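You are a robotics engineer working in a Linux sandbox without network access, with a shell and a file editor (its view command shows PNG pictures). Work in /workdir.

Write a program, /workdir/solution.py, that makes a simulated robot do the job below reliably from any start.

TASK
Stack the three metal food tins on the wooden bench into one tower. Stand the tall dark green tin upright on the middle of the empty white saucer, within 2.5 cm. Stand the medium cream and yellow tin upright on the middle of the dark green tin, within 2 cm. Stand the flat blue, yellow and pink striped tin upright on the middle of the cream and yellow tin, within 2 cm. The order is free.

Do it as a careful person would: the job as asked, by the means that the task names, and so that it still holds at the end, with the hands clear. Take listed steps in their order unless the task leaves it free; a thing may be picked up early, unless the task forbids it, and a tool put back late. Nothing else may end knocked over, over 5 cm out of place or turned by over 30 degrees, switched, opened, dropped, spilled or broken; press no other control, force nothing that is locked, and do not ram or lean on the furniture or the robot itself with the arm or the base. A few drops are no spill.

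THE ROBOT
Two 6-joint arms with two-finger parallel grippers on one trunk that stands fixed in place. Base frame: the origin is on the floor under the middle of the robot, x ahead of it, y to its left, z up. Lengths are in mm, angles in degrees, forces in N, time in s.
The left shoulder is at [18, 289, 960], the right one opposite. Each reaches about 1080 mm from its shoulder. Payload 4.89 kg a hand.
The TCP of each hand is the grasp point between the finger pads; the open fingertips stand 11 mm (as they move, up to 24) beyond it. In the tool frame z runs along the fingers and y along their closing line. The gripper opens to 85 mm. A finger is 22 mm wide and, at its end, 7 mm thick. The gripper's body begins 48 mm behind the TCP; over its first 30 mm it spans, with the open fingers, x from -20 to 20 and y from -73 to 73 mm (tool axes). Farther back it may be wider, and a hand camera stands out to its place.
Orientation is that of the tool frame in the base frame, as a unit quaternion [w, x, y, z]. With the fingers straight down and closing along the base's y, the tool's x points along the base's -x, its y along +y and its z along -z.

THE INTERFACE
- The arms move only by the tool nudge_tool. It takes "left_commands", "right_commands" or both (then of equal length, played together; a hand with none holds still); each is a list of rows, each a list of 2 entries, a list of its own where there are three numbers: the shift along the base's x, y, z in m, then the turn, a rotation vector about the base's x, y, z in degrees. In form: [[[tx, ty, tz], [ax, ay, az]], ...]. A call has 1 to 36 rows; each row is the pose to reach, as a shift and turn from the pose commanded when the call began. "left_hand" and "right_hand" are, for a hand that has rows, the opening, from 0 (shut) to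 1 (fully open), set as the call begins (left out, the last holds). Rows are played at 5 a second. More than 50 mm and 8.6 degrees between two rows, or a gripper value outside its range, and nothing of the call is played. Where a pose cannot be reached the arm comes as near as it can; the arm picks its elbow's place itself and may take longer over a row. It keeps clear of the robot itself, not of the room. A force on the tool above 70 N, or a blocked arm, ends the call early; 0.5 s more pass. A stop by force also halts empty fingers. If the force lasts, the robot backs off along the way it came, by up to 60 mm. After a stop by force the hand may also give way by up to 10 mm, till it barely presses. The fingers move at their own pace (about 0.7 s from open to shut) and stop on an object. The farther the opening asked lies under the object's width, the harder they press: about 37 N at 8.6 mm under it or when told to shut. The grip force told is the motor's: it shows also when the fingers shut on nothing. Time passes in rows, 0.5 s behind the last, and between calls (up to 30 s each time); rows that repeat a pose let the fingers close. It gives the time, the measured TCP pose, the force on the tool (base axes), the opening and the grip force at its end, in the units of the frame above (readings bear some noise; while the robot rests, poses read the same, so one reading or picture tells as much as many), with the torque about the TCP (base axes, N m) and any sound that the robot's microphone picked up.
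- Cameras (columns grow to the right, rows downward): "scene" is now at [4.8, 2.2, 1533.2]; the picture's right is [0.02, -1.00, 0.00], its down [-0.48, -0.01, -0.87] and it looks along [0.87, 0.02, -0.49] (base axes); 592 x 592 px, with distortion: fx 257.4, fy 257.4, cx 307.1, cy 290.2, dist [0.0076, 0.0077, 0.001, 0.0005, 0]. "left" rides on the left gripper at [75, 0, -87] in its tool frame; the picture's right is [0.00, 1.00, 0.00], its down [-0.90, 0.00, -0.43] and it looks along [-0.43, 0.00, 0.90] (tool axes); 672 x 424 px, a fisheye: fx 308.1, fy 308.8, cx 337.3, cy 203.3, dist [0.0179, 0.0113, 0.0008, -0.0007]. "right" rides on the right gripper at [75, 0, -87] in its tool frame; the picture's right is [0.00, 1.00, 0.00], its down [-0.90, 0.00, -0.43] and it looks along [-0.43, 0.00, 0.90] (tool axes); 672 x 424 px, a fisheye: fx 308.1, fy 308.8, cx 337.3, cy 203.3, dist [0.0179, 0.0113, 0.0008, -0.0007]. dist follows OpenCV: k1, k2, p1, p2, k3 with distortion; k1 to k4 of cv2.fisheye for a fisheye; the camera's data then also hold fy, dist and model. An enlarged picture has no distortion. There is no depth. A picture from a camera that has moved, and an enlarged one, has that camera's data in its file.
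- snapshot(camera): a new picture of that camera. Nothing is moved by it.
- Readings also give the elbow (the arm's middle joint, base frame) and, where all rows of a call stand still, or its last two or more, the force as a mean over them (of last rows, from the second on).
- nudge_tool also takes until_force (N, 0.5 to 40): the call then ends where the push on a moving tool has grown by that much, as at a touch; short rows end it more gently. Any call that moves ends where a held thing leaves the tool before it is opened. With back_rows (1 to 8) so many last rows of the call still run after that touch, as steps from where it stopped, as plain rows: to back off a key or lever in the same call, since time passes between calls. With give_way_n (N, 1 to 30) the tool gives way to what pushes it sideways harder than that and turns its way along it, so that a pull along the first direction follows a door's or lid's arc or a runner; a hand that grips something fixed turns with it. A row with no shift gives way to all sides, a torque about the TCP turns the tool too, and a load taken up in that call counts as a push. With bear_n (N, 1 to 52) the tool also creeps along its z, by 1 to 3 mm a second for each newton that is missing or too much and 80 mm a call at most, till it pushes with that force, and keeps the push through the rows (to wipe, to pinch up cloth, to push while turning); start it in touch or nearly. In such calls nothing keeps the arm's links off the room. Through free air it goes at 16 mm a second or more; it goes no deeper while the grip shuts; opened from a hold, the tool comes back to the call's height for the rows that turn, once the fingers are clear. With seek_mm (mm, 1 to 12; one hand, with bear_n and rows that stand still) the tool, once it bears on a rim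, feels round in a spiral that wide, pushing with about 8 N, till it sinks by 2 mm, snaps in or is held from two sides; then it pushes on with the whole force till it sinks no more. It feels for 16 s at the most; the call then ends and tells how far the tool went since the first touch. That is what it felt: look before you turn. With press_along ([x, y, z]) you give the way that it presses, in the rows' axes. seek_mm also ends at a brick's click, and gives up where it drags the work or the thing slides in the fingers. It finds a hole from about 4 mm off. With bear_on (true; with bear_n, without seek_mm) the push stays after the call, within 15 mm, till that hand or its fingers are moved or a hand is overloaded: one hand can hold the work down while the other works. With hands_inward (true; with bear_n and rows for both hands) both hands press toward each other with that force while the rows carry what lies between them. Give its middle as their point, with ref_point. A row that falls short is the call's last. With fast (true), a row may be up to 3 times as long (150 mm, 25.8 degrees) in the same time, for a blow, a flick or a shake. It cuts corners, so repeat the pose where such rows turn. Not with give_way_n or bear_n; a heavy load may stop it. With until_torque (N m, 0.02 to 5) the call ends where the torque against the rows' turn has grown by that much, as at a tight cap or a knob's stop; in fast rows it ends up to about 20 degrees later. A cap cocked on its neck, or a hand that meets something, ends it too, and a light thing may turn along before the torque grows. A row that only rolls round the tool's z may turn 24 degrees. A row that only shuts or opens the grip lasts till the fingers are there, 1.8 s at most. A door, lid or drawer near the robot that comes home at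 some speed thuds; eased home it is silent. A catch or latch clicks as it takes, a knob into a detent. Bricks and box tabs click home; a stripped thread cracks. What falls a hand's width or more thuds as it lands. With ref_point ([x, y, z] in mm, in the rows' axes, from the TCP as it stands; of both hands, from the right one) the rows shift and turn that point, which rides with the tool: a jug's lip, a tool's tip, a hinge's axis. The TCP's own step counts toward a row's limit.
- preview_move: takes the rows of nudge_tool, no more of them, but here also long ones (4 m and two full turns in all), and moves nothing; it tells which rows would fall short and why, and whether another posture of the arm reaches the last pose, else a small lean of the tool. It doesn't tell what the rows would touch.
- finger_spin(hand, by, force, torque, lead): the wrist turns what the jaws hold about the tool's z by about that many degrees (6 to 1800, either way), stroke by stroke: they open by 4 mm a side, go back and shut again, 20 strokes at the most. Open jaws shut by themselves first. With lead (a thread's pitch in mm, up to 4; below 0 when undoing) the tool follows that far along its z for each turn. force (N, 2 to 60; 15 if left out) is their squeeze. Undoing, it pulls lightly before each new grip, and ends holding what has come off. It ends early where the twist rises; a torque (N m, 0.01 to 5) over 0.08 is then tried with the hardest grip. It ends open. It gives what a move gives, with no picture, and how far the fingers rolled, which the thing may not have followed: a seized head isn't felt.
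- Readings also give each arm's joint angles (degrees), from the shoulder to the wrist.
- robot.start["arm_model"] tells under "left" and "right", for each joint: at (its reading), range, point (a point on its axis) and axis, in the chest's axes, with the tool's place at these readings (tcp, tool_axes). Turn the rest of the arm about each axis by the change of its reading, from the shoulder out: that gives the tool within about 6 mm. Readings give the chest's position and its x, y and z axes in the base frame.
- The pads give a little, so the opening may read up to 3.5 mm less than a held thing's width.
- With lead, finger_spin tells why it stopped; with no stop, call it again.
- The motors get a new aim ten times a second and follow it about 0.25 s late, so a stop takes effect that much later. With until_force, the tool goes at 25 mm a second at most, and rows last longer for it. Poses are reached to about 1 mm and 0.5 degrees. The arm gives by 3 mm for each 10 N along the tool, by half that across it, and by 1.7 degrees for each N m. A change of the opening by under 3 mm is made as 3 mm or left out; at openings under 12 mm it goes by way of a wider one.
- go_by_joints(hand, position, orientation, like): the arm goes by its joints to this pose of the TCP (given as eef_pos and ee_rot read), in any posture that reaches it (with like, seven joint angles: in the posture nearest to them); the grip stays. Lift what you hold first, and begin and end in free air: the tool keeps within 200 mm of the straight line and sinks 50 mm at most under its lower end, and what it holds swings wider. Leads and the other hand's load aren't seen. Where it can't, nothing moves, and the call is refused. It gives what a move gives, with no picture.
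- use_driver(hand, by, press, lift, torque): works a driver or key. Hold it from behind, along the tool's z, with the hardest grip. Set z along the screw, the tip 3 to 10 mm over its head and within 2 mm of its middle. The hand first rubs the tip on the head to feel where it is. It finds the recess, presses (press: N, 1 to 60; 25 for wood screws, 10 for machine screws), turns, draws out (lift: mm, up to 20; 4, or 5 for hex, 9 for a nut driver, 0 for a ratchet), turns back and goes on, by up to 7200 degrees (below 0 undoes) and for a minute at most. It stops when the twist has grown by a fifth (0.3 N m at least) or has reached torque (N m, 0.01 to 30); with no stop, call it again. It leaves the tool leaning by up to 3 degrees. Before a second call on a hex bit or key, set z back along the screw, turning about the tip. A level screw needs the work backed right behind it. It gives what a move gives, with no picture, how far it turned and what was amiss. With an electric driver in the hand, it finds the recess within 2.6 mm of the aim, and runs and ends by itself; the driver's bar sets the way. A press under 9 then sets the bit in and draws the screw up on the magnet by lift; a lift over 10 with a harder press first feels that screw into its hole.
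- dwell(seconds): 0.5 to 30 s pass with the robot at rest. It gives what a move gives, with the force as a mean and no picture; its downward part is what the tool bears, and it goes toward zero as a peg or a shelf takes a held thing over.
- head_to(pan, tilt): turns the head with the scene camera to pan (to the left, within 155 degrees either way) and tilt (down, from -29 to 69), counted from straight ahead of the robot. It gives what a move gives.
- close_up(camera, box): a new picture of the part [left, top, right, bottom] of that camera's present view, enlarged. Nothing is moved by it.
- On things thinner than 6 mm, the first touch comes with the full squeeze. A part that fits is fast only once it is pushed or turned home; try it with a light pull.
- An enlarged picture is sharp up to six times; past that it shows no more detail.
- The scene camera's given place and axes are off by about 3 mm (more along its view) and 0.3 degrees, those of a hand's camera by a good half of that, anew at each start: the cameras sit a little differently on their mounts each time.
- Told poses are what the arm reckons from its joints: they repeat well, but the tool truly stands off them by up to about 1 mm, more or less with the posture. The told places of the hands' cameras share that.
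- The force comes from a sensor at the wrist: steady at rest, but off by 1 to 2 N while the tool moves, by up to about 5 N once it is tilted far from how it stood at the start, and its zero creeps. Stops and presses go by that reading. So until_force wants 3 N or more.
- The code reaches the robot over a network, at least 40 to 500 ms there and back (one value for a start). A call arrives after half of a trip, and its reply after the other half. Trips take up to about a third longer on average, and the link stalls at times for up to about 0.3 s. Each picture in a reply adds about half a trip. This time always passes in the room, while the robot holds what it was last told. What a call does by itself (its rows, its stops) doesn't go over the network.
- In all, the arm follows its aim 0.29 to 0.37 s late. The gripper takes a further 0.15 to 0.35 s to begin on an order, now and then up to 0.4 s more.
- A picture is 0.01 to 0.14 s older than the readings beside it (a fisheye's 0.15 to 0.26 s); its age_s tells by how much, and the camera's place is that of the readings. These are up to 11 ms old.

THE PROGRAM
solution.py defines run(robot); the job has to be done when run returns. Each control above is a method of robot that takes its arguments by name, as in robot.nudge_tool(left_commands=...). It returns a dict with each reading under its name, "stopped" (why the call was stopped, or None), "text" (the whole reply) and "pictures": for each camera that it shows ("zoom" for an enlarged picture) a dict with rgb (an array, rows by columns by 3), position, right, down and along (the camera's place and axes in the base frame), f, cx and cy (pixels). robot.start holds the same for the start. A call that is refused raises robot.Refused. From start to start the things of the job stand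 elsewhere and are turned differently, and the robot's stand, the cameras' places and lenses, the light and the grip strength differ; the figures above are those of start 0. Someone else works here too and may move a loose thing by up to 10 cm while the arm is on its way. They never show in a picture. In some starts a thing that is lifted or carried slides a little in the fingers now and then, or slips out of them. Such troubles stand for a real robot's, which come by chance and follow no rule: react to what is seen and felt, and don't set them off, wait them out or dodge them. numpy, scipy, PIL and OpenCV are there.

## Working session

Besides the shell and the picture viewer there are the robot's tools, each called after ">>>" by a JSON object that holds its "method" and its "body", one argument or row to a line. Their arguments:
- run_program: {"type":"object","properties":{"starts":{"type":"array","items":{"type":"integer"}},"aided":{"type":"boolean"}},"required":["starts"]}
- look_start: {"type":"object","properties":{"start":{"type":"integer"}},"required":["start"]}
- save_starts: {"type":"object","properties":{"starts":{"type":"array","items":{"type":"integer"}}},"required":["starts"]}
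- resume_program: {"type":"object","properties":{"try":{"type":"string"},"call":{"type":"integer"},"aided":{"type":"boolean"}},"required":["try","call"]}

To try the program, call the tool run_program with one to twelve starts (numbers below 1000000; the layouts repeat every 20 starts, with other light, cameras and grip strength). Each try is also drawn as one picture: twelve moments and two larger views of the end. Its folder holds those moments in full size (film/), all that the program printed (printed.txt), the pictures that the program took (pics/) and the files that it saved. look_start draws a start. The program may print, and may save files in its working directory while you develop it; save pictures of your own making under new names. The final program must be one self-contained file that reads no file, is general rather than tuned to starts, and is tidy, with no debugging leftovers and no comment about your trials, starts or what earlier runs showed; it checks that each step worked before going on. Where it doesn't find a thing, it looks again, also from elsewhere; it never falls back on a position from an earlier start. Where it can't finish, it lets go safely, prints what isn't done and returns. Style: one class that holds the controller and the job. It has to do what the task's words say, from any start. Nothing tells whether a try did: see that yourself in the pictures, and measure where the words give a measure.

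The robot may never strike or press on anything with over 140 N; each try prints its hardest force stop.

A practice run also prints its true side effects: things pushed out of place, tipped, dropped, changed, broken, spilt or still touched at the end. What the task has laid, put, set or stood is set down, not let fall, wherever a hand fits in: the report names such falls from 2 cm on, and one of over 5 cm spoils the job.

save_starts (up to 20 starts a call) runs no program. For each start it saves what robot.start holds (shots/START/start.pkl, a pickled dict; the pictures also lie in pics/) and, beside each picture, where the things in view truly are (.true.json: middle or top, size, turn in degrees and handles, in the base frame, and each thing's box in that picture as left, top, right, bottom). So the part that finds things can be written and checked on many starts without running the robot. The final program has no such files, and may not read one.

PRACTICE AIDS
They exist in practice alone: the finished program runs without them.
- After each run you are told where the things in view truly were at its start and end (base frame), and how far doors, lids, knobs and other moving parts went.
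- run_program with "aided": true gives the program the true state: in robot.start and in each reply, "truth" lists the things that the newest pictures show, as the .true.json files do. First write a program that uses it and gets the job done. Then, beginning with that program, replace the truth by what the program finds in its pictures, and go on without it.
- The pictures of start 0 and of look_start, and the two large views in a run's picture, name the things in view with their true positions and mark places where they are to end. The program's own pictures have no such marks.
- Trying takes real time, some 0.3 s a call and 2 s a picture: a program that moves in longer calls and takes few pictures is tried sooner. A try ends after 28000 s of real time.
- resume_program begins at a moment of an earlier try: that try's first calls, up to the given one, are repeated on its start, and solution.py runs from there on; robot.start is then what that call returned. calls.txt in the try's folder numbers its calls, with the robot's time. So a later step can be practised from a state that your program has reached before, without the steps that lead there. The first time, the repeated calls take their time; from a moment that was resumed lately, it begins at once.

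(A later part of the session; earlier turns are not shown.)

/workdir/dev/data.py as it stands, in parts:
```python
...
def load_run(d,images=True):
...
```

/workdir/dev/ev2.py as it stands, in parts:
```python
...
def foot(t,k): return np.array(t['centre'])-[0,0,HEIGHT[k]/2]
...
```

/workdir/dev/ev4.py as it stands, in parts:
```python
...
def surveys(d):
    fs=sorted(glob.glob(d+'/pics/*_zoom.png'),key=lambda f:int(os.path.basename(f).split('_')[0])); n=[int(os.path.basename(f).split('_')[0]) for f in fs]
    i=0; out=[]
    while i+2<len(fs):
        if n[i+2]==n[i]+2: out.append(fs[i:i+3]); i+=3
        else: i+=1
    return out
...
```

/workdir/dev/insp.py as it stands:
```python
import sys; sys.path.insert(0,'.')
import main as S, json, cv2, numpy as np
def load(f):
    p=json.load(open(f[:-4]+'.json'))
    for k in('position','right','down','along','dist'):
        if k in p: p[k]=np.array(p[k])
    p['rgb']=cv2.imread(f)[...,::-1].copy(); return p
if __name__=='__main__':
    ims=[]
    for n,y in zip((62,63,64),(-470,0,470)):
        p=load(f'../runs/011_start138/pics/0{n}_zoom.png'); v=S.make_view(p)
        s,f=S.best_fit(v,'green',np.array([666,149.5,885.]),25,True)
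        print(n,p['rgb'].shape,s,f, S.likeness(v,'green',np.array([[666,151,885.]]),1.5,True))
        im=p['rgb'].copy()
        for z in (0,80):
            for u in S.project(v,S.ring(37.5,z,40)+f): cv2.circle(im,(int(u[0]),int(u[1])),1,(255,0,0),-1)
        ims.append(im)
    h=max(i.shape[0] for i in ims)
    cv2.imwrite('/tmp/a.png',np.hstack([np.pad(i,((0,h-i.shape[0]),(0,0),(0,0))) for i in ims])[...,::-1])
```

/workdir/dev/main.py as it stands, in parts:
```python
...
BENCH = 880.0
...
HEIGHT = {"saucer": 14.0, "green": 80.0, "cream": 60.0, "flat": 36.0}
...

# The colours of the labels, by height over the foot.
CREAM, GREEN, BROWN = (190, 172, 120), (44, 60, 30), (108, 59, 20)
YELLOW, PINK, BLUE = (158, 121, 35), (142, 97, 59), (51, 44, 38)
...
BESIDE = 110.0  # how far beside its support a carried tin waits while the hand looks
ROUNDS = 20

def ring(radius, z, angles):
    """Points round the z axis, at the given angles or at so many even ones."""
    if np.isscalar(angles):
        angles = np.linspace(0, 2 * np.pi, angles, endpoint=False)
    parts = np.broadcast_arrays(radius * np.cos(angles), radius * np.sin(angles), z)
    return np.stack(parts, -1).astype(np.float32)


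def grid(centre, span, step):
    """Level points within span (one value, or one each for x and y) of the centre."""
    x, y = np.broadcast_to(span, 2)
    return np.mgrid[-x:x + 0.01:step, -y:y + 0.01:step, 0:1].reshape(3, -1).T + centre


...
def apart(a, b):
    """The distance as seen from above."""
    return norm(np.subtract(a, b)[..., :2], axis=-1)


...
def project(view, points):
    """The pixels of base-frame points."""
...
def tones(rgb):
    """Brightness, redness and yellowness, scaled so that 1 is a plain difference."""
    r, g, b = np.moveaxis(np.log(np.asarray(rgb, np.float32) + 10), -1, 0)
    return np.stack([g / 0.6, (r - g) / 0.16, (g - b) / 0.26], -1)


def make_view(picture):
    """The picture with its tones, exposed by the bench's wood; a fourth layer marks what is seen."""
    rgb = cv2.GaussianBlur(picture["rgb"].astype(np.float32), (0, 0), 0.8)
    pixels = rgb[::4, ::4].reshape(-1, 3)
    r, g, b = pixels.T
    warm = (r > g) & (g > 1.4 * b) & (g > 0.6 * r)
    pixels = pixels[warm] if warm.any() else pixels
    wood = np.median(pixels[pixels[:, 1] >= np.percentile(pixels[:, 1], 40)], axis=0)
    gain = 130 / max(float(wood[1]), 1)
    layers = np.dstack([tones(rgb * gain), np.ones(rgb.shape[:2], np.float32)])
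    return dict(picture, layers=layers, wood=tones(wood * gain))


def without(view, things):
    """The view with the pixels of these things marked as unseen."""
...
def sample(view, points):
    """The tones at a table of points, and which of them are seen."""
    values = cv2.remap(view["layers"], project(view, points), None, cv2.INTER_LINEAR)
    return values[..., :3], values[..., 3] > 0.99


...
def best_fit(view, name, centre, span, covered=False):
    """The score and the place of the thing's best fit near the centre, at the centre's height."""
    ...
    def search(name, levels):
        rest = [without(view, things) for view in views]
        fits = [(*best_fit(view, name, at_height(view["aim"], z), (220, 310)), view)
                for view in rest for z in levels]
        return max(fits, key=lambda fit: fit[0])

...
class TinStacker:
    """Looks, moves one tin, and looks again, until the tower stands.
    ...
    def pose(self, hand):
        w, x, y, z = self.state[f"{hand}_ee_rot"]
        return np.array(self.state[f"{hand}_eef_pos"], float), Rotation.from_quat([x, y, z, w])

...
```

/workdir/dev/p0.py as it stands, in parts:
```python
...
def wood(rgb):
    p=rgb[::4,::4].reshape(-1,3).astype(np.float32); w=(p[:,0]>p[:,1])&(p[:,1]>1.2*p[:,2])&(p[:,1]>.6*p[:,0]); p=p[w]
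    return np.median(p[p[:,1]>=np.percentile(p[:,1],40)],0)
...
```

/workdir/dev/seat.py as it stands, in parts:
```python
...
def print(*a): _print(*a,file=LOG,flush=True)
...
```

View /tmp/a.jpg

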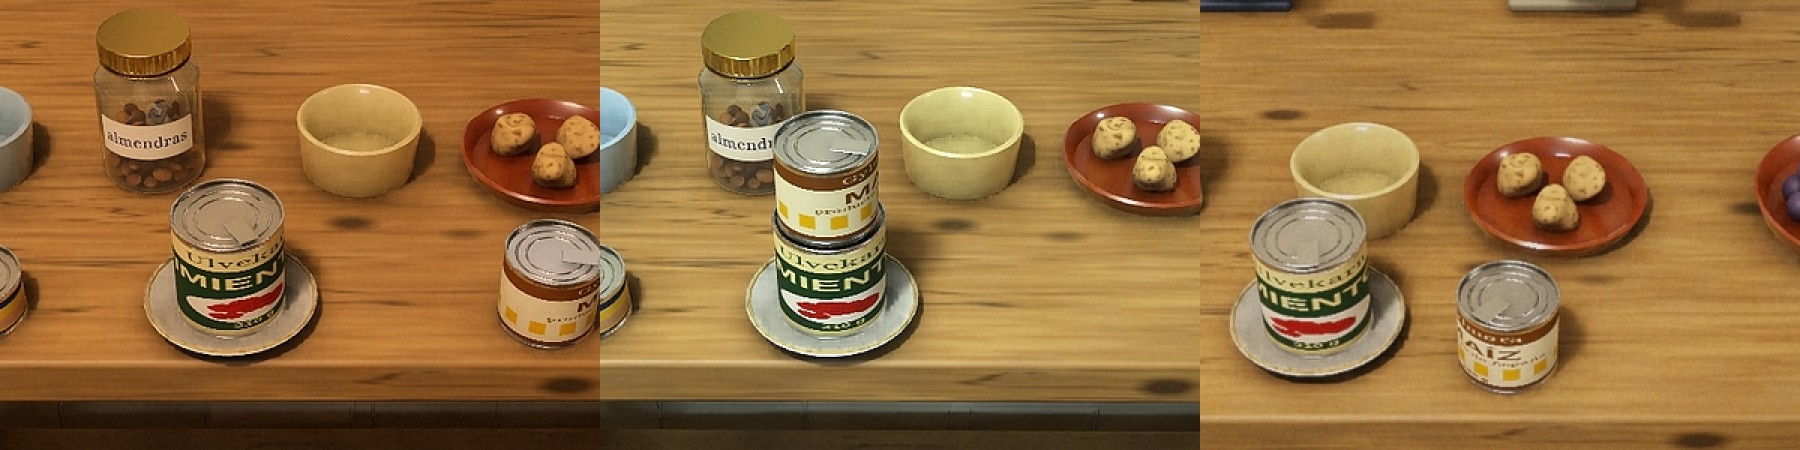

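```bash
cd /workdir/dev; cat > wb.py <<'E'
import main as S, numpy as np, glob, os, re, pickle
from insp import load
from ev4 import surveys
# wood tone against lid tone, per picture
H=[];G=[]
for d in sorted(glob.glob('../runs/01[0125]*')):
    if not os.path.exists(d+'/log.txt'): continue
    first={}
    for l in open(d+'/log.txt'):
        m=re.match(r'SURVEY (\w+) \w+ \S+ \S+ (\[.*\])',l)
        if m and m[1] not in first: first[m[1]]=np.array(eval(m[2]))
    p=load(surveys(d)[0][1]); v=S.make_view(p)
    t,sn=S.sample(v,(first['saucer']+S.ring(25,10,24))[None]); H.append([*v['wood'],*np.median(t[0],0)])
    f=[f for f in sorted(glob.glob(d+'/pics/*.png')) if re.search('_(left|right)',f) and '000_' not in f][0]
    v=S.make_view(load(f)); t,sn=S.sample(v,(first['green']+S.ring(18,80,24))[None]); G.append([*v['wood'],*np.median(t[0],0)])
for n,A in(('head/saucer',H),('hand/lid',G)):
    A=np.array(A); print(n,len(A)); print(' min',A.min(0).round(2)); print(' med',np.median(A,0).round(2)); print(' max',A.max(0).round(2))
    for k in(1,2): print('  slope',np.polyfit(A[:,k],A[:,k+3],1).round(2),'sd before %.2f after full %.2f'%(A[:,k+3].std(),(A[:,k+3]-A[:,k]).std()))
E
python3 wb.py
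```

```text
head/saucer 36
 min [ 8.24  1.25  2.    8.68 -0.2  -0.07]
 med [8.24 1.56 2.24 9.02 0.   0.05]
 max [8.24 2.46 2.69 9.2  0.86 0.58]
  slope [ 0.58 -0.89] sd before 0.17 after full 0.14
  slope [ 0.82 -1.74] sd before 0.13 after full 0.08
hand/lid 36
 min [ 8.24  0.82  1.67  7.89 -0.09  0.02]
 med [8.24 1.33 1.97 8.23 0.29 0.47]
 max [8.24 1.78 2.2  8.66 0.63 0.64]
  slope [ 0.22 -0.02] sd before 0.16 after full 0.23
  slope [ 0.25 -0.06] sd before 0.15 after full 0.18
```

```bash
cd /workdir/dev; python3 - <<'E'
s=open('main.py').read()
def rep(a,b):
    global s
    assert s.count(a)==1,a; s=s.replace(a,b)
rep('''    """The picture with its tones, exposed by the bench's wood; a fourth layer marks what is seen."""''','''    """The picture with its tones, balanced by the bench's wood; a fourth layer marks what is seen."""''')
rep("(g > 0.6 * r)","(g > 0.5 * r)")
rep('''    gain = 130 / max(float(wood[1]), 1)
''','''    wood = np.maximum(wood, 1)
    gain = np.clip(wood * WOOD[0][1] / wood[1], *WOOD) / wood
''')
rep('''# The colours of the labels, by height over the foot.
''','''# The range of the bench's colour in white light, and the labels' colours by height over the foot.
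WOOD = (158, 130, 68), (169, 130, 77)
''')
open('main.py','w').write(s)
E
cat > ev6.py <<'E'
"""scores at the known places in all recorded surveys, old vs new, also under made-up casts"""
import main as S, v3_solution as O, numpy as np, glob, os, re, collections, cv2, sys
from insp import load
from ev4 import surveys
from multiprocessing import Pool
cv2.setNumThreads(1)
CASTS={'none':(1,1,1),'red':(1.1,1,.88),'blue':(.88,1,1.13),'green':(.92,1,.92),'pink':(1.08,1,1.08)}
def one(d):
    R=[]; L=[]; cur={}
    for l in open(d+'/log.txt'):
        m=re.match(r'SURVEY (\w+) (\w+) \S+ \S+ (.*)',l)
        if m:
            cur[m[1]]=(m[2]=='covered',eval(m[3]))
            if m[1]=='flat': L.append(cur); cur={}
    Sv=surveys(d)
    if len(Sv)!=len(L): return R
    for fs,T in list(zip(Sv,L))[:6]:
        if any(t[1] is None for t in T.values()): continue
        P=[load(f) for f in fs]
        for c,g in CASTS.items():
            V=[[M.make_view(dict(p,rgb=np.clip(p['rgb']*g,0,255))) for p in P] for M in(O,S)]
            for k,(cov,t) in T.items():
                t=np.array(t); i=int(np.clip(round(t[1]/420),-1,1))+1
                mask={n:np.array(x[1]) for n,x in T.items() if n!='saucer'} if k=='saucer' else {}
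                R.append((c,k,cov,d[-3:],*[S.best_fit(S.without(v[i],mask),k,t,0,cov)[0] for v in V]))
    return R
if __name__=='__main__':
    R=sum(Pool(2).map(one,[d for d in sorted(glob.glob('../runs/01[125]*')) if '011_start138' not in d]),[])
    for c in CASTS:
        print(c,end=': ')
        for k,cov in sorted({r[1:3] for r in R}):
            A=np.array([r[4:] for r in R if r[:3]==(c,k,cov)]); print(f"{k}{'*' if cov else ''} {A[:,0].min():.2f}/{np.median(A[:,0]):.2f}>{A[:,1].min():.2f}/{np.median(A[:,1]):.2f}",end=' | ')
        print()
E
time python3 ev6.py
```

```text
none: cream 0.46/0.73>0.46/0.72 | cream* 0.62/0.69>0.62/0.68 | flat 0.59/0.65>0.55/0.65 | green 0.59/0.68>0.59/0.68 | green* 0.51/0.58>0.52/0.58 | saucer 0.79/0.82>0.79/0.83 | 
red: cream 0.38/0.69>0.45/0.73 | cream* 0.59/0.64>0.63/0.70 | flat 0.46/0.58>0.58/0.66 | green 0.49/0.61>0.59/0.68 | green* 0.42/0.51>0.51/0.58 | saucer 0.60/0.74>0.79/0.83 | 
blue: cream 0.42/0.60>0.44/0.65 | cream* 0.45/0.56>0.51/0.60 | flat 0.44/0.56>0.53/0.61 | green 0.44/0.58>0.49/0.61 | green* 0.41/0.52>0.48/0.55 | saucer 0.72/0.81>0.74/0.81 | 
green: cream 0.44/0.70>0.45/0.70 | cream* 0.57/0.64>0.57/0.65 | flat 0.54/0.61>0.54/0.63 | green 0.56/0.64>0.57/0.65 | green* 0.50/0.54>0.51/0.57 | saucer 0.77/0.81>0.79/0.82 | 
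pink: cream 0.40/0.68>0.45/0.71 | cream* 0.56/0.62>0.58/0.66 | flat 0.52/0.62>0.55/0.64 | green 0.55/0.64>0.57/0.66 | green* 0.46/0.55>0.51/0.58 | saucer 0.72/0.80>0.79/0.82 | 
real	0m45.496s
user	1m19.765s
sys	0m1.925s
```

```bash
cd /workdir/dev; cat > ev7.py <<'E'
import main as S, v3_solution as O, numpy as np, glob, re, cv2, sys
from insp import load
from ev4 import surveys
from data import load_run
from multiprocessing import Pool
cv2.setNumThreads(1)
CASTS={'none':(1,1,1),'red':(1.12,1,.86),'blue':(.87,1,1.15),'green':(.9,1,.9),'pink':(1.1,1,1.1)}
def mk(geo,lo,hi,pct=40):
    def f(picture):
        rgb=cv2.GaussianBlur(picture['rgb'].astype(np.float32),(0,0),.8)
        px=cv2.remap(rgb,S.project(picture,S.grid([750,0,880],(130,700),8)[None]),None,cv2.INTER_NEAREST)[0] if geo else rgb[::4,::4].reshape(-1,3)
        r,g,b=px.T; warm=(r>g)&(g>(1.2 if geo else 1.4)*b)&(g>.5*r); px=px[warm] if warm.any() else px
        wood=np.maximum(np.median(px[px[:,1]>=np.percentile(px[:,1],pct)],axis=0),1)
        gain=np.clip(wood*130/wood[1],lo,hi)/wood
        return dict(picture,layers=np.dstack([S.tones(rgb*gain),np.ones(rgb.shape[:2],np.float32)]),wood=S.tones(wood*gain))
    return f
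VAR={'old':O.make_view,'band':mk(0,(158,130,68),(169,130,77)),'geo band':mk(1,(158,130,68),(169,130,77)),'geo narrow':mk(1,(165,130,68),(171,130,72)),'geo full':mk(1,(168,130,70),(168,130,70))}
def one(d):
    R=[]; L=[]; cur={}
    if '/00' in d:
        for x in load_run(d):
            if x['pic'].get('model')!='fisheye' or x['tag'].split()[0] not in('hover','low','gripped'): continue
            k=x['tag'].split()[1]
            if k not in x['truth']: continue
            foot=np.array(x['truth'][k]['centre'],float)-[0,0,S.HEIGHT[k]/2]
            if S.apart(foot,x['pic']['position'])>100: continue
            for c,g in CASTS.items():
                p=dict(x['pic'],rgb=np.clip(x['pic']['rgb']*g,0,255)); R.append((c,'h-'+k,False,d[-3:],*[S.best_fit(f(p),k,foot,0)[0] for f in VAR.values()]))
        return R
    for l in open(d+'/log.txt'):
        m=re.match(r'SURVEY (\w+) (\w+) \S+ \S+ (.*)',l)
        if m:
            cur[m[1]]=(m[2]=='covered',eval(m[3]))
            if m[1]=='flat': L.append(cur); cur={}
    for fs,T in list(zip(surveys(d),L))[:(3 if 'start157' in d else 6)]:
        if 'start157' in d: T=dict(T,green=T['green'] if T['green'][1] else (False,[686,46,885.]),saucer=(False,[684,46,880.]))
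        P=[load(f) for f in fs]
        for c,g in CASTS.items():
            if 'start157' in d and c in('red','pink'): continue
            V=[[f(dict(p,rgb=np.clip(p['rgb']*g,0,255))) for p in P] for f in VAR.values()]
            for k,(cov,t) in T.items():
                t=np.array(t); I=[1,0 if t[1]<0 else 2]
                mask={n:np.array(x[1]) for n,x in T.items() if n!='saucer'} if k=='saucer' else {}
                R.append((c,k,cov,d[-3:],*[max(S.best_fit(S.without(v[i],mask),k,t,0,cov)[0] for i in I) for v in V]))
    return R
if __name__=='__main__':
    R=sum(Pool(2).map(one,[d for d in sorted(glob.glob('../runs/01[125]*')+glob.glob('../runs/00[35]*')) if '011_start138' not in d],1),[])
    for c in CASTS:
        print(c)
        for j,n in enumerate(VAR):
            print('  %-11s'%n,' | '.join((lambda A:f"{k}{'*' if cov else ''} {np.percentile(A,2 if k[0]=='h' else 0):.2f}/{np.median(A):.2f}")(np.array([r[4+j] for r in R if r[:3]==(c,k,cov)])) for k,cov in sorted({r[1:3] for r in R})))
E
time python3 ev7.py
```

```text
none
  old         cream 0.06/0.73 | cream* 0.62/0.69 | flat 0.08/0.65 | green 0.07/0.68 | green* 0.51/0.58 | h-cream 0.60/0.76 | h-flat 0.61/0.74 | h-green 0.56/0.70 | saucer 0.64/0.82
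  band        cream 0.10/0.73 | cream* 0.62/0.68 | flat 0.08/0.66 | green 0.09/0.68 | green* 0.52/0.58 | h-cream 0.60/0.76 | h-flat 0.62/0.74 | h-green 0.56/0.71 | saucer 0.65/0.82
  geo band    cream 0.09/0.73 | cream* 0.61/0.68 | flat 0.08/0.66 | green 0.08/0.68 | green* 0.51/0.57 | h-cream 0.61/0.76 | h-flat 0.60/0.75 | h-green 0.55/0.71 | saucer 0.64/0.82
  geo narrow  cream 0.09/0.73 | cream* 0.61/0.69 | flat 0.08/0.66 | green 0.08/0.68 | green* 0.51/0.57 | h-cream 0.60/0.76 | h-flat 0.58/0.74 | h-green 0.55/0.71 | saucer 0.64/0.82
  geo full    cream 0.09/0.73 | cream* 0.61/0.69 | flat 0.08/0.66 | green 0.09/0.68 | green* 0.50/0.58 | h-cream 0.59/0.76 | h-flat 0.55/0.72 | h-green 0.55/0.71 | saucer 0.64/0.82
red
  old         cream 0.06/0.65 | cream* 0.56/0.62 | flat 0.06/0.55 | green 0.05/0.58 | green* 0.39/0.49 | h-cream 0.54/0.66 | h-flat 0.45/0.60 | h-green 0.49/0.61 | saucer 0.46/0.70
  band        cream 0.09/0.74 | cream* 0.63/0.70 | flat 0.07/0.65 | green 0.08/0.68 | green* 0.51/0.58 | h-cream 0.58/0.74 | h-flat 0.57/0.73 | h-green 0.53/0.70 | saucer 0.63/0.82
  geo band    cream 0.09/0.74 | cream* 0.62/0.69 | flat 0.08/0.66 | green 0.08/0.68 | green* 0.49/0.57 | h-cream 0.58/0.72 | h-flat 0.50/0.69 | h-green 0.50/0.67 | saucer 0.63/0.82
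  geo narrow  cream 0.08/0.74 | cream* 0.62/0.69 | flat 0.08/0.66 | green 0.08/0.68 | green* 0.48/0.57 | h-cream 0.56/0.71 | h-flat 0.48/0.67 | h-green 0.47/0.66 | saucer 0.63/0.81
  geo full    cream 0.09/0.73 | cream* 0.61/0.68 | flat 0.08/0.66 | green 0.09/0.67 | green* 0.49/0.58 | h-cream 0.53/0.73 | h-flat 0.48/0.68 | h-green 0.43/0.68 | saucer 0.64/0.82
blue
  old         cream 0.08/0.58 | cream* 0.44/0.54 | flat 0.08/0.54 | green 0.13/0.56 | green* 0.39/0.50 | h-cream 0.57/0.68 | h-flat 0.53/0.67 | h-green 0.52/0.63 | saucer 0.66/0.80
  band        cream 0.11/0.64 | cream* 0.51/0.59 | flat 0.09/0.60 | green 0.13/0.60 | green* 0.48/0.54 | h-cream 0.60/0.73 | h-flat 0.59/0.71 | h-green 0.56/0.68 | saucer 0.66/0.81
  geo band    cream 0.10/0.66 | cream* 0.53/0.60 | flat 0.09/0.62 | green 0.12/0.63 | green* 0.50/0.54 | h-cream 0.60/0.74 | h-flat 0.60/0.73 | h-green 0.56/0.69 | saucer 0.65/0.81
  geo narrow  cream 0.09/0.72 | cream* 0.59/0.67 | flat 0.08/0.65 | green 0.10/0.67 | green* 0.51/0.57 | h-cream 0.61/0.77 | h-flat 0.59/0.75 | h-green 0.55/0.72 | saucer 0.65/0.82
  geo full    cream 0.10/0.73 | cream* 0.61/0.69 | flat 0.08/0.66 | green 0.09/0.68 | green* 0.51/0.58 | h-cream 0.61/0.76 | h-flat 0.57/0.74 | h-green 0.55/0.72 | saucer 0.64/0.82
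green
  old         cream 0.06/0.67 | cream* 0.54/0.62 | flat 0.07/0.58 | green 0.07/0.62 | green* 0.48/0.52 | h-cream 0.58/0.74 | h-flat 0.57/0.68 | h-green 0.54/0.70 | saucer 0.59/0.80
  band        cream 0.09/0.70 | cream* 0.57/0.64 | flat 0.08/0.63 | green 0.10/0.65 | green* 0.51/0.56 | h-cream 0.60/0.76 | h-flat 0.60/0.73 | h-green 0.56/0.72 | saucer 0.65/0.82
  geo band    cream 0.09/0.71 | cream* 0.59/0.66 | flat 0.08/0.64 | green 0.10/0.66 | green* 0.51/0.56 | h-cream 0.60/0.76 | h-flat 0.59/0.73 | h-green 0.55/0.72 | saucer 0.64/0.82
  geo narrow  cream 0.09/0.73 | cream* 0.62/0.69 | flat 0.08/0.66 | green 0.09/0.68 | green* 0.51/0.57 | h-cream 0.61/0.76 | h-flat 0.58/0.74 | h-green 0.55/0.72 | saucer 0.64/0.82
  geo full    cream 0.10/0.73 | cream* 0.61/0.69 | flat 0.08/0.66 | green 0.09/0.68 | green* 0.51/0.58 | h-cream 0.61/0.77 | h-flat 0.58/0.74 | h-green 0.55/0.71 | saucer 0.64/0.82
pink
  old         cream 0.08/0.66 | cream* 0.54/0.59 | flat 0.07/0.59 | green 0.06/0.63 | green* 0.44/0.53 | h-cream 0.57/0.69 | h-flat 0.53/0.68 | h-green 0.52/0.64 | saucer 0.61/0.79
  band        cream 0.12/0.70 | cream* 0.57/0.65 | flat 0.09/0.64 | green 0.10/0.66 | green* 0.50/0.58 | h-cream 0.60/0.74 | h-flat 0.61/0.74 | h-green 0.56/0.68 | saucer 0.66/0.82
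  geo band    cream 0.11/0.71 | cream* 0.56/0.65 | flat 0.09/0.65 | green 0.09/0.66 | green* 0.49/0.57 | h-cream 0.59/0.74 | h-flat 0.54/0.74 | h-green 0.54/0.68 | saucer 0.65/0.82
  geo narrow  cream 0.10/0.73 | cream* 0.60/0.67 | flat 0.08/0.66 | green 0.09/0.67 | green* 0.50/0.58 | h-cream 0.59/0.75 | h-flat 0.49/0.71 | h-green 0.53/0.69 | saucer 0.65/0.82
  geo full    cream 0.09/0.73 | cream* 0.61/0.68 | flat 0.08/0.66 | green 0.09/0.68 | green* 0.50/0.58 | h-cream 0.57/0.76 | h-flat 0.46/0.71 | h-green 0.50/0.69 | saucer 0.64/0.82
real	4m6.390s
user	7m47.517s
sys	0m16.576s
```

```bash
cd /workdir/dev; python3 - <<'E'
s=open('ev7.py').read()
a=s[s.index("VAR={"):s.index("def one(d)")]
s=s.replace(a,"VAR={'band':mk(0,(158,130,68),(169,130,77)),'mid':mk(0,(162,130,68),(170,130,74)),'narrow':mk(0,(165,130,68),(171,130,72))}\n")
s=s.replace("    for fs,T in list(zip(surveys(d),L))","    if len(surveys(d))!=len(L) and 'start157' not in d: return R\n    for fs,T in list(zip(surveys(d),L))").replace("(3 if 'start157' in d else 6)","(2 if 'start157' in d else 6)")
open('ev7.py','w').write(s)
E
time python3 ev7.py
```

```text
none
  band        cream 0.46/0.72 | cream* 0.62/0.68 | flat 0.55/0.66 | green 0.59/0.68 | green* 0.52/0.58 | h-cream 0.60/0.76 | h-flat 0.62/0.74 | h-green 0.56/0.71 | saucer 0.79/0.83
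  mid         cream 0.46/0.73 | cream* 0.62/0.68 | flat 0.55/0.66 | green 0.59/0.68 | green* 0.51/0.58 | h-cream 0.60/0.77 | h-flat 0.62/0.74 | h-green 0.56/0.71 | saucer 0.79/0.83
  narrow      cream 0.46/0.73 | cream* 0.62/0.68 | flat 0.55/0.66 | green 0.59/0.68 | green* 0.51/0.58 | h-cream 0.59/0.77 | h-flat 0.62/0.75 | h-green 0.56/0.71 | saucer 0.80/0.83
red
  band        cream 0.44/0.73 | cream* 0.63/0.70 | flat 0.54/0.65 | green 0.59/0.68 | green* 0.51/0.58 | h-cream 0.58/0.74 | h-flat 0.57/0.73 | h-green 0.53/0.70 | saucer 0.79/0.82
  mid         cream 0.44/0.74 | cream* 0.63/0.70 | flat 0.51/0.65 | green 0.59/0.68 | green* 0.51/0.58 | h-cream 0.57/0.74 | h-flat 0.56/0.72 | h-green 0.53/0.70 | saucer 0.79/0.82
  narrow      cream 0.44/0.74 | cream* 0.63/0.70 | flat 0.49/0.65 | green 0.59/0.68 | green* 0.50/0.58 | h-cream 0.56/0.74 | h-flat 0.56/0.72 | h-green 0.53/0.70 | saucer 0.79/0.82
blue
  band        cream 0.44/0.64 | cream* 0.51/0.59 | flat 0.52/0.60 | green 0.49/0.60 | green* 0.48/0.54 | h-cream 0.60/0.73 | h-flat 0.59/0.71 | h-green 0.56/0.68 | saucer 0.74/0.81
  mid         cream 0.45/0.68 | cream* 0.55/0.62 | flat 0.54/0.63 | green 0.54/0.63 | green* 0.51/0.56 | h-cream 0.61/0.75 | h-flat 0.61/0.72 | h-green 0.56/0.69 | saucer 0.76/0.82
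  narrow      cream 0.46/0.70 | cream* 0.58/0.64 | flat 0.55/0.64 | green 0.57/0.65 | green* 0.52/0.57 | h-cream 0.61/0.76 | h-flat 0.62/0.73 | h-green 0.57/0.70 | saucer 0.78/0.82
green
  band        cream 0.45/0.70 | cream* 0.57/0.64 | flat 0.53/0.63 | green 0.57/0.65 | green* 0.51/0.56 | h-cream 0.60/0.76 | h-flat 0.60/0.73 | h-green 0.56/0.72 | saucer 0.79/0.82
  mid         cream 0.46/0.72 | cream* 0.59/0.67 | flat 0.54/0.64 | green 0.58/0.66 | green* 0.52/0.57 | h-cream 0.60/0.77 | h-flat 0.60/0.73 | h-green 0.56/0.72 | saucer 0.79/0.82
  narrow      cream 0.46/0.72 | cream* 0.61/0.68 | flat 0.55/0.65 | green 0.59/0.67 | green* 0.52/0.58 | h-cream 0.60/0.77 | h-flat 0.61/0.73 | h-green 0.56/0.72 | saucer 0.79/0.83
pink
  band        cream 0.45/0.70 | cream* 0.57/0.65 | flat 0.55/0.64 | green 0.56/0.66 | green* 0.50/0.58 | h-cream 0.60/0.74 | h-flat 0.61/0.74 | h-green 0.56/0.68 | saucer 0.79/0.82
  mid         cream 0.45/0.71 | cream* 0.58/0.66 | flat 0.56/0.65 | green 0.57/0.66 | green* 0.51/0.58 | h-cream 0.60/0.75 | h-flat 0.61/0.74 | h-green 0.56/0.69 | saucer 0.79/0.83
  narrow      cream 0.45/0.72 | cream* 0.60/0.67 | flat 0.56/0.65 | green 0.58/0.66 | green* 0.51/0.58 | h-cream 0.60/0.76 | h-flat 0.61/0.74 | h-green 0.56/0.69 | saucer 0.79/0.83
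real	2m4.965s
user	3m56.510s
sys	0m9.531s
```

```bash
cd /workdir/dev; sed -i 's/^WOOD = .*/WOOD = (164, 130, 68), (170, 130, 73)/' main.py; time python3 ev4.py 012 015 2>&1 | cut -c1-150
```

```text
saucer open 30 score min 0.78 med 0.88 | rival max 0.56 | margin min 0.24 | off max 0.0
      012_start151 006 0.78 0.54 [700.  42. 880.]
      012_start151 026 0.82 0.54 [700.  42. 880.]
      012_start155 006 0.83 0.55 [669.5  71.  880. ]
saucer covered 81 score min 0.79 med 0.82 | rival max 0.56 | margin min 0.24 | off max 5.5
      015_start163 062 0.80 0.56 [664. 154. 880.]
      015_start163 088 0.80 0.56 [664. 154. 880.]
      015_start165 126 0.79 0.55 [661. 179. 880.]
green open 64 score min 0.59 med 0.68 | rival max 0.36 | margin min 0.25 | off max 0.0
      015_start167 085 0.59 0.34 [663.5 124.  885. ]
      015_start167 046 0.59 0.34 [663.5 124.  885. ]
      015_start167 103 0.60 0.34 [663.5 124.  885. ]
green covered 47 score min 0.51 med 0.58 | rival max 0.51 | margin min 0.06 | off max 5.4
      012_start147 061 0.51 0.46 [661.5 122.5 885. ]
      012_start147 087 0.52 0.46 [661.5 122.5 885. ]
      015_start167 127 0.54 0.46 [661.5 123.5 885. ]
cream open 89 score min 0.63 med 0.73 | rival max 0.55 | margin min 0.13 | off max 0.0
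      012_start156 111 0.65 0.51 [672. -35. 880.]
      012_start156 097 0.65 0.51 [672. -35. 880.]
      012_start156 065 0.65 0.51 [672.  -37.5 880. ]
cream covered 22 score min 0.58 med 0.68 | rival max 0.51 | margin min 0.13 | off max 5.1
      012_start151 109 0.58 0.44 [701.5  39.5 965. ]
      012_start149 090 0.62 0.48 [708. 132. 965.]
      015_start160 099 0.66 0.49 [733.5  18.  965. ]
flat open 111 score min 0.59 med 0.65 | rival max 0.47 | margin min 0.12 | off max 0.0
      012_start150 073 0.59 0.47 [667.5 539.5 880. ]
      012_start150 044 0.59 0.47 [667.5 539.5 880. ]
      012_start150 025 0.59 0.46 [667.  539.5 880. ]
real	2m34.531s
user	4m39.182s
sys	0m4.177s
```

```bash
cd /workdir; sed -i 's/^ROUNDS = 20/ROUNDS = 25/' dev/main.py; cat dev/main.py dev/logsuffix.py > solution.py; cat >> solution.py <<'E'
_look = TinStacker.look
def _biased(self, hand, name, expected, tol):
    r = _look(self, hand, name, expected, tol)
    return r + self.pose(hand)[1].apply([0, 6.5, 0]) * [1, 1, 0] if r is not None and name == 'green' and not self.held else r
TinStacker.look = _biased
_find = find_things
def find_things(views, known):
    T = _find([v for v in views if v.get('model') == 'fisheye'] or views, known)
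    if len(views) == 3 and 'cream' in T and T['cream'][2] > BENCH and 'flat' in T and T['flat'][2] == BENCH: del T['flat']
    if len(views) > 3: print('sweep', {k: v.tolist() for k, v in T.items()})
    return T
E
```

```text
(no output)
```

>>> {"method": "run_program", "body": {
  "starts": [156,157]
}}

```text
start 156: the program ran to its end; ended at 326 s after 199 calls; force stops 0; side effects: none; picture: runs/016_start156/film.png
truly, at the start (base frame, mm): tin of red peppers middle [614.0, -250.0, 920.0], turned 180.0 degrees; saucer middle [624.0, 59.0, 888.0], turned -87.0 degrees; tin of sweetcorn middle [623.0, -111.0, 910.0], turned -64.0 degrees; tin of tuna middle [621.0, 342.0, 898.0], turned 33.0 degrees; lid of the almonds jar middle [754.0, 150.0, 994.0], turned -90.0 degrees; jar of almonds middle [754.0, 150.0, 939.0], turned -90.0 degrees; almond dish middle [754.0, 290.0, 903.0], turned -180.0 degrees; bunch of grapes middle [744.0, -362.0, 907.0], turned 180.0 degrees; bunch of grapes middle [744.0, -437.0, 907.0], turned 180.0 degrees; grape dish middle [744.0, -400.0, 891.0], turned 180.0 degrees; bottle of cultured milk cap middle [770.0, 520.0, 1073.0], turned -90.0 degrees; small glass middle [714.0, -570.0, 925.0], turned -180.0 degrees; dry crust middle [725.0, -160.0, 898.0], turned -180.0 degrees; dry crust middle [764.0, -183.0, 897.0], turned -179.0 degrees; crumb dish middle [754.0, -10.0, 903.0], turned -180.0 degrees; crust dish middle [754.0, -160.0, 889.0], turned 180.0 degrees
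truly, at the end (base frame, mm): tin of red peppers middle [623.0, 59.0, 925.0], turned -177.0 degrees; saucer middle [623.0, 59.0, 888.0], turned -98.0 degrees; tin of sweetcorn middle [623.0, 59.0, 995.0], turned -64.0 degrees; tin of tuna middle [622.0, 59.0, 1043.0], turned 28.0 degrees; bottle of cultured milk cap middle [770.0, 520.0, 1073.0], turned -90.0 degrees; small glass middle [714.0, -570.0, 925.0], turned -180.0 degrees
truly, parts that move: grape press ram slides from 0 (shut) to 62 (open) mm: -0 at the start, -0 to -0 on the way, -0 at the end; bread grater crank turns from 0 (shut) to 360 (open) degrees: 0 at the start, 0 to 0 on the way, 0 at the end; almond mill crank turns from 0 (shut) to 360 (open) degrees: 0 at the start, 0 to 0 on the way, 0 at the end; yoghurt maker start button slides from 0 (shut) to 3 (open) mm: -0 at the start, -0 to -0 on the way, -0 at the end; wine cask tap turns from 0 (shut) to 90 (open) degrees: 0 at the start, 0 to 0 on the way, 0 at the end
Trying again: a finger came down on the rim of the green tin.
Trying again: a finger came down on the rim of the green tin.
sweep {'cream': [624.5, 59.0, 965.0], 'green': [624.0, 59.0, 885.0], 'saucer': [620.5, 59.5, 880.0], 'flat': [619.5, 342.6, 880.0]}
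Trying again: the striped tin slipped out of the fingers.
sweep {'cream': [624.5, 59.0, 965.0], 'green': [624.0, 59.0, 885.0], 'saucer': [620.5, 59.5, 880.0], 'flat': [618.3, 342.8, 880.0]}
Trying again: the striped tin slipped out of the fingers.
sweep {'cream': [624.5, 59.0, 965.0], 'green': [624.0, 59.0, 885.0], 'saucer': [620.5, 59.5, 880.0], 'flat': [617.2, 343.5, 880.0]}
Trying again: the striped tin slipped out of the fingers.
sweep {'cream': [624.5, 59.0, 965.0], 'green': [624.0, 59.0, 885.0], 'saucer': [620.5, 59.5, 880.0], 'flat': [617.1, 341.0, 880.0]}
The green tin stands on the saucer, 4 mm off its middle.
The cream tin stands on the green tin, 2 mm off its middle.
The striped tin stands on the cream tin, 2 mm off its middle.

start 157: the program ran to its end; ended at 216 s after 109 calls; force stops 0; side effects: none; picture: runs/016_start157/film.png
truly, at the start (base frame, mm): tin of red peppers middle [666.0, -402.0, 920.0], turned -74.0 degrees; saucer middle [684.0, 47.0, 888.0], turned -70.0 degrees; tin of sweetcorn middle [675.0, -171.0, 910.0], turned -11.0 degrees; tin of tuna middle [680.0, 223.0, 898.0], turned -167.0 degrees; lid of the almonds jar middle [850.0, 113.0, 994.0], turned -90.0 degrees; jar of almonds middle [850.0, 113.0, 939.0], turned -90.0 degrees; almond dish middle [850.0, 253.0, 903.0], turned -180.0 degrees; crumb dish middle [850.0, -47.0, 903.0], turned -180.0 degrees
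truly, at the end (base frame, mm): tin of red peppers middle [684.0, 47.0, 925.0], turned -74.0 degrees; saucer middle [684.0, 47.0, 888.0], turned -66.0 degrees; tin of sweetcorn middle [684.0, 46.0, 995.0], turned -11.0 degrees; tin of tuna middle [684.0, 44.0, 1043.0], turned -167.0 degrees
truly, parts that move: grape press ram slides from 0 (shut) to 62 (open) mm: -0 at the start, -0 to -0 on the way, -0 at the end; bread grater crank turns from 0 (shut) to 360 (open) degrees: 0 at the start, 0 to 0 on the way, 0 at the end; almond mill crank turns from 0 (shut) to 360 (open) degrees: 0 at the start, 0 to 0 on the way, 0 at the end; yoghurt maker start button slides from 0 (shut) to 3 (open) mm: -0 at the start, -0 to -0 on the way, -0 at the end
Trying again: a finger came down on the rim of the green tin.
Trying again: a finger came down on the rim of the green tin.
sweep {'cream': [686.5, 46.5, 965.0], 'green': [683.5, 47.0, 885.0], 'saucer': [681.5, 47.0, 880.0], 'flat': [680.9, 223.6, 880.0]}
The green tin stands on the saucer, 2 mm off its middle.
The cream tin stands on the green tin, 1 mm off its middle.
The striped tin stands on the cream tin, 4 mm off its middle.
```

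```bash
cd /workdir; cp dev/main.py solution.py; awk 'length>105{print FILENAME": "FNR": "length}' solution.py; python3 -m pyflakes solution.py 2>/dev/null; sed -n '15,48p;112,152p;230,345p' solution.py
```

```text
solution.py: 316: 106
UP = np.array([0.0, 0.0, 1.0])

# The bench and the things of the job.
BENCH = 880.0
RADIUS = {"saucer": 60.0, "green": 37.5, "cream": 34.0, "flat": 35.5}
HEIGHT = {"saucer": 14.0, "green": 80.0, "cream": 60.0, "flat": 36.0}
TITLE = {"saucer": "saucer", "green": "green tin", "cream": "cream tin", "flat": "striped tin"}
SUPPORT = {"green": "saucer", "cream": "green", "flat": "cream"}
LEVEL = {"green": BENCH + 5, "cream": BENCH + 85, "flat": BENCH + 145}  # feet in the tower
OFF_CENTRE = {"green": 15.0, "cream": 12.0, "flat": 12.0}  # the most that is accepted
GRIP_HEIGHT = {"green": 58.0, "cream": 38.0, "flat": 23.0}  # of the TCP over the foot

# The range of the bench's colour in white light, and the labels' colours by height over the foot.
WOOD = (164, 130, 68), (170, 130, 73)
CREAM, GREEN, BROWN = (190, 172, 120), (44, 60, 30), (108, 59, 20)
YELLOW, PINK, BLUE = (158, 121, 35), (142, 97, 59), (51, 44, 38)
LABEL = {
    "green": {7: CREAM, 13: GREEN, 16: GREEN, 41: GREEN, 58: GREEN, 64: CREAM, 73: CREAM},
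    "cream": {11: CREAM, 28: CREAM, 43: CREAM, 48: BROWN, 54: BROWN},
    "flat": {12: PINK, 18: YELLOW, 22: YELLOW, 29: BLUE},
}

# The robot. The outline of an open hand is in tool axes: fingers, knuckles, body, camera.
SIDE = {"left": 1, "right": -1}
HAND_OUTLINE = np.array(
    [(x * dx, y * dy, z)
     for x, y, z in ((11, 52, 17), (13, 65, -25), (20, 73, -45), (40, 40, -78))
     for dx in (-1, 0, 1) for dy in (-1, 1)]
    + [(x, y, -65) for x in (55, 100) for y in (-25, 0, 25)], float)
FINGERTIP = 10.0  # beyond the TCP
TOUCH = 7.0  # N
BESIDE = 110.0  # how far beside its support a carried tin waits while the hand looks
ROUNDS = 25

def tones(rgb):
    """Brightness, redness and yellowness, scaled so that 1 is a plain difference."""
    r, g, b = np.moveaxis(np.log(np.asarray(rgb, np.float32) + 10), -1, 0)
    return np.stack([g / 0.6, (r - g) / 0.16, (g - b) / 0.26], -1)


def make_view(picture):
    """The picture with its tones, balanced by the bench's wood; a fourth layer marks what is seen."""
    rgb = cv2.GaussianBlur(picture["rgb"].astype(np.float32), (0, 0), 0.8)
    pixels = rgb[::4, ::4].reshape(-1, 3)
    r, g, b = pixels.T
    warm = (r > g) & (g > 1.4 * b) & (g > 0.5 * r)
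    pixels = pixels[warm] if warm.any() else pixels
    wood = np.median(pixels[pixels[:, 1] >= np.percentile(pixels[:, 1], 40)], axis=0)
    wood = np.maximum(wood, 1)
    gain = np.clip(wood * WOOD[0][1] / wood[1], *WOOD) / wood
    layers = np.dstack([tones(rgb * gain), np.ones(rgb.shape[:2], np.float32)])
    return dict(picture, layers=layers, wood=tones(wood * gain))


def without(view, things):
    """The view with the pixels of these things marked as unseen."""
    layers = view["layers"].copy()
    for name, foot in things.items():
        hull = cv2.convexHull(np.round(project(view, foot + outline(name))).astype(np.int32))
        cv2.fillConvexPoly(layers, hull, (0, 0, 0, 0))
    return dict(view, layers=layers)


def sample(view, points):
    """The tones at a table of points, and which of them are seen."""
    values = cv2.remap(view["layers"], project(view, points), None, cv2.INTER_LINEAR)
    return values[..., :3], values[..., 3] > 0.99


def clutter(views, points, doubt=0.0):
    """For each row of points, the share that shows no bare wood; hidden ones count by the doubt."""
    seen, bare = False, False
    for view in views:
        tone, here = sample(view, points)
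        bright, red, yellow = np.moveaxis(tone - view["wood"], -1, 0)
        fits.append((fine.max(), foot))
    return max(fits, key=lambda fit: fit[0])


def find_things(views, known):
    """The places of the tins and the saucer: the known ones, and what else the views show."""
    things = dict(known)

    def search(name, levels):
        rest = [without(view, things) for view in views]
        fits = [(*best_fit(view, name, at_height(view["aim"], z), (220, 310)), view)
                for view in rest for z in levels]
        return max(fits, key=lambda fit: fit[0])

    def search_near(name, above, span, covered):
        fits = [best_fit(view, name, at_height(above, LEVEL[name]), span, covered) for view in views]
        return max(fits, key=lambda fit: fit[0])

    fits = {tin: search(tin, [BENCH] if tin == "green" or support in known else [BENCH, LEVEL[tin]])
            for tin, support in SUPPORT.items() if tin not in known}
    for tin, (score, foot, view) in sorted(fits.items(), key=lambda item: -item[1][0]):
        lid = foot + HEIGHT[tin] * UP + ring(0.5 * RADIUS[tin], 0, 12)[None]
        unclaimed = sample(without(view, things), lid)[1].mean() > 0.4
        if score > 0.5 and unclaimed:
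            things[tin] = foot

    for upper in ("flat", "cream"):
        lower = SUPPORT[upper]
        if upper in things and things[upper][2] > BENCH and lower not in known:
            # A covered tin shows only its label, so it counts as displaced on plain evidence only.
            centred, displaced = (search_near(lower, things[upper], span, True) for span in (0, 25))
            score, things[lower] = displaced if displaced[0] > centred[0] + 0.04 else centred
            if score < 0.4:
                del things[lower]

    if "saucer" not in known:
        score, foot, _ = search("saucer", [BENCH])
        if score > 0.65:
            things["saucer"] = foot
    if {"green", "saucer"} <= things.keys():
        if things["green"][2] == BENCH and apart(things["green"], things["saucer"]) < 35:
            things["green"] = search_near("green", things["green"], 10, False)[1]
    return things


class TinStacker:
    """Looks, moves one tin, and looks again, until the tower stands.

    A step that goes wrong raises RuntimeError; the hand then lets go safely, and the
    next round starts from what is seen.
    """

    def __init__(self, robot):
        self.robot = robot
        self.state = robot.start
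        self.head = None  # the head camera's data
        self.things = {}  # the places last seen
        self.views = []  # the views that showed them
        self.held = None  # hand, tin and the place it was taken from
        self.grip_height = 0.0  # of the TCP over the held tin's foot
        self.blocked_yaws = []  # of grasps that met something next to the tin
        self.rim_touches = 0  # grasps that met the tin's own rim

    def run(self):
        self.state = self.robot.head_to(pan=0, tilt=42)
        self.head = self.robot.snapshot(camera="scene")["pictures"]["scene"]
        misses = 0
        for rounds_left in range(ROUNDS, -1, -1):
            try:
                self.clear_hands()
                self.survey()
                undone = [tin for tin in SUPPORT if not self.is_stacked(tin)]
                if not undone or not rounds_left:
                    break
                if {undone[0], SUPPORT[undone[0]]} <= self.things.keys():
                    self.work_on(undone)
                elif (misses := misses + 1) == 3:
                    break
            except (RuntimeError, self.robot.Refused) as trouble:
                print(f"Trying again: {trouble}.")
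        self.report()

    def report(self):
        for tin, support in SUPPORT.items():
            if self.is_stacked(tin):
                offset = apart(self.things[tin], self.things[support])
                print(f"The {TITLE[tin]} stands on the {TITLE[support]}, {offset:.0f} mm off its middle.")
            else:
                lost = "".join(f" The {TITLE[name]} was not found."
                               for name in (tin, support) if name not in self.things)
                print(f"Not done: the {TITLE[tin]} on the middle of the {TITLE[support]}.{lost}")

    # Seeing

    def zoom(self, aim, half_width):
        """The head camera's enlarged view round a point."""
        u, v = project(self.head, aim)
        half = self.head["f"] * half_width / ((aim - self.head["position"]) @ self.head["along"])
        rows, columns = self.head["rgb"].shape[:2]
        box = np.clip([u - half, v - half, u + half, v + half], 0, [columns, rows] * 2)
        reply = self.robot.close_up(camera="scene", box=[int(edge) for edge in box])
        return dict(make_view(reply["pictures"]["zoom"]), aim=aim)

    def hand_view(self, hand):
        picture = self.robot.snapshot(camera=hand)["pictures"][hand]
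        return dict(make_view(picture), aim=self.pose(hand)[0] + [80, 0, 0])

    def survey(self):
        """Find all things with the head camera; if one is missing, with the hands' cameras too."""
        views = [self.zoom(np.array([720, y, BENCH + 50]), 310) for y in (-470, 0, 470)]
        self.things = find_things(views, {})
        if len(self.things) < len(RADIUS):
            for hand, side in SIDE.items():
                for y in (550, 330, 110):
                    self.move(hand, [640, y * side, BENCH + 280])
                    views.append(self.hand_view(hand))
```

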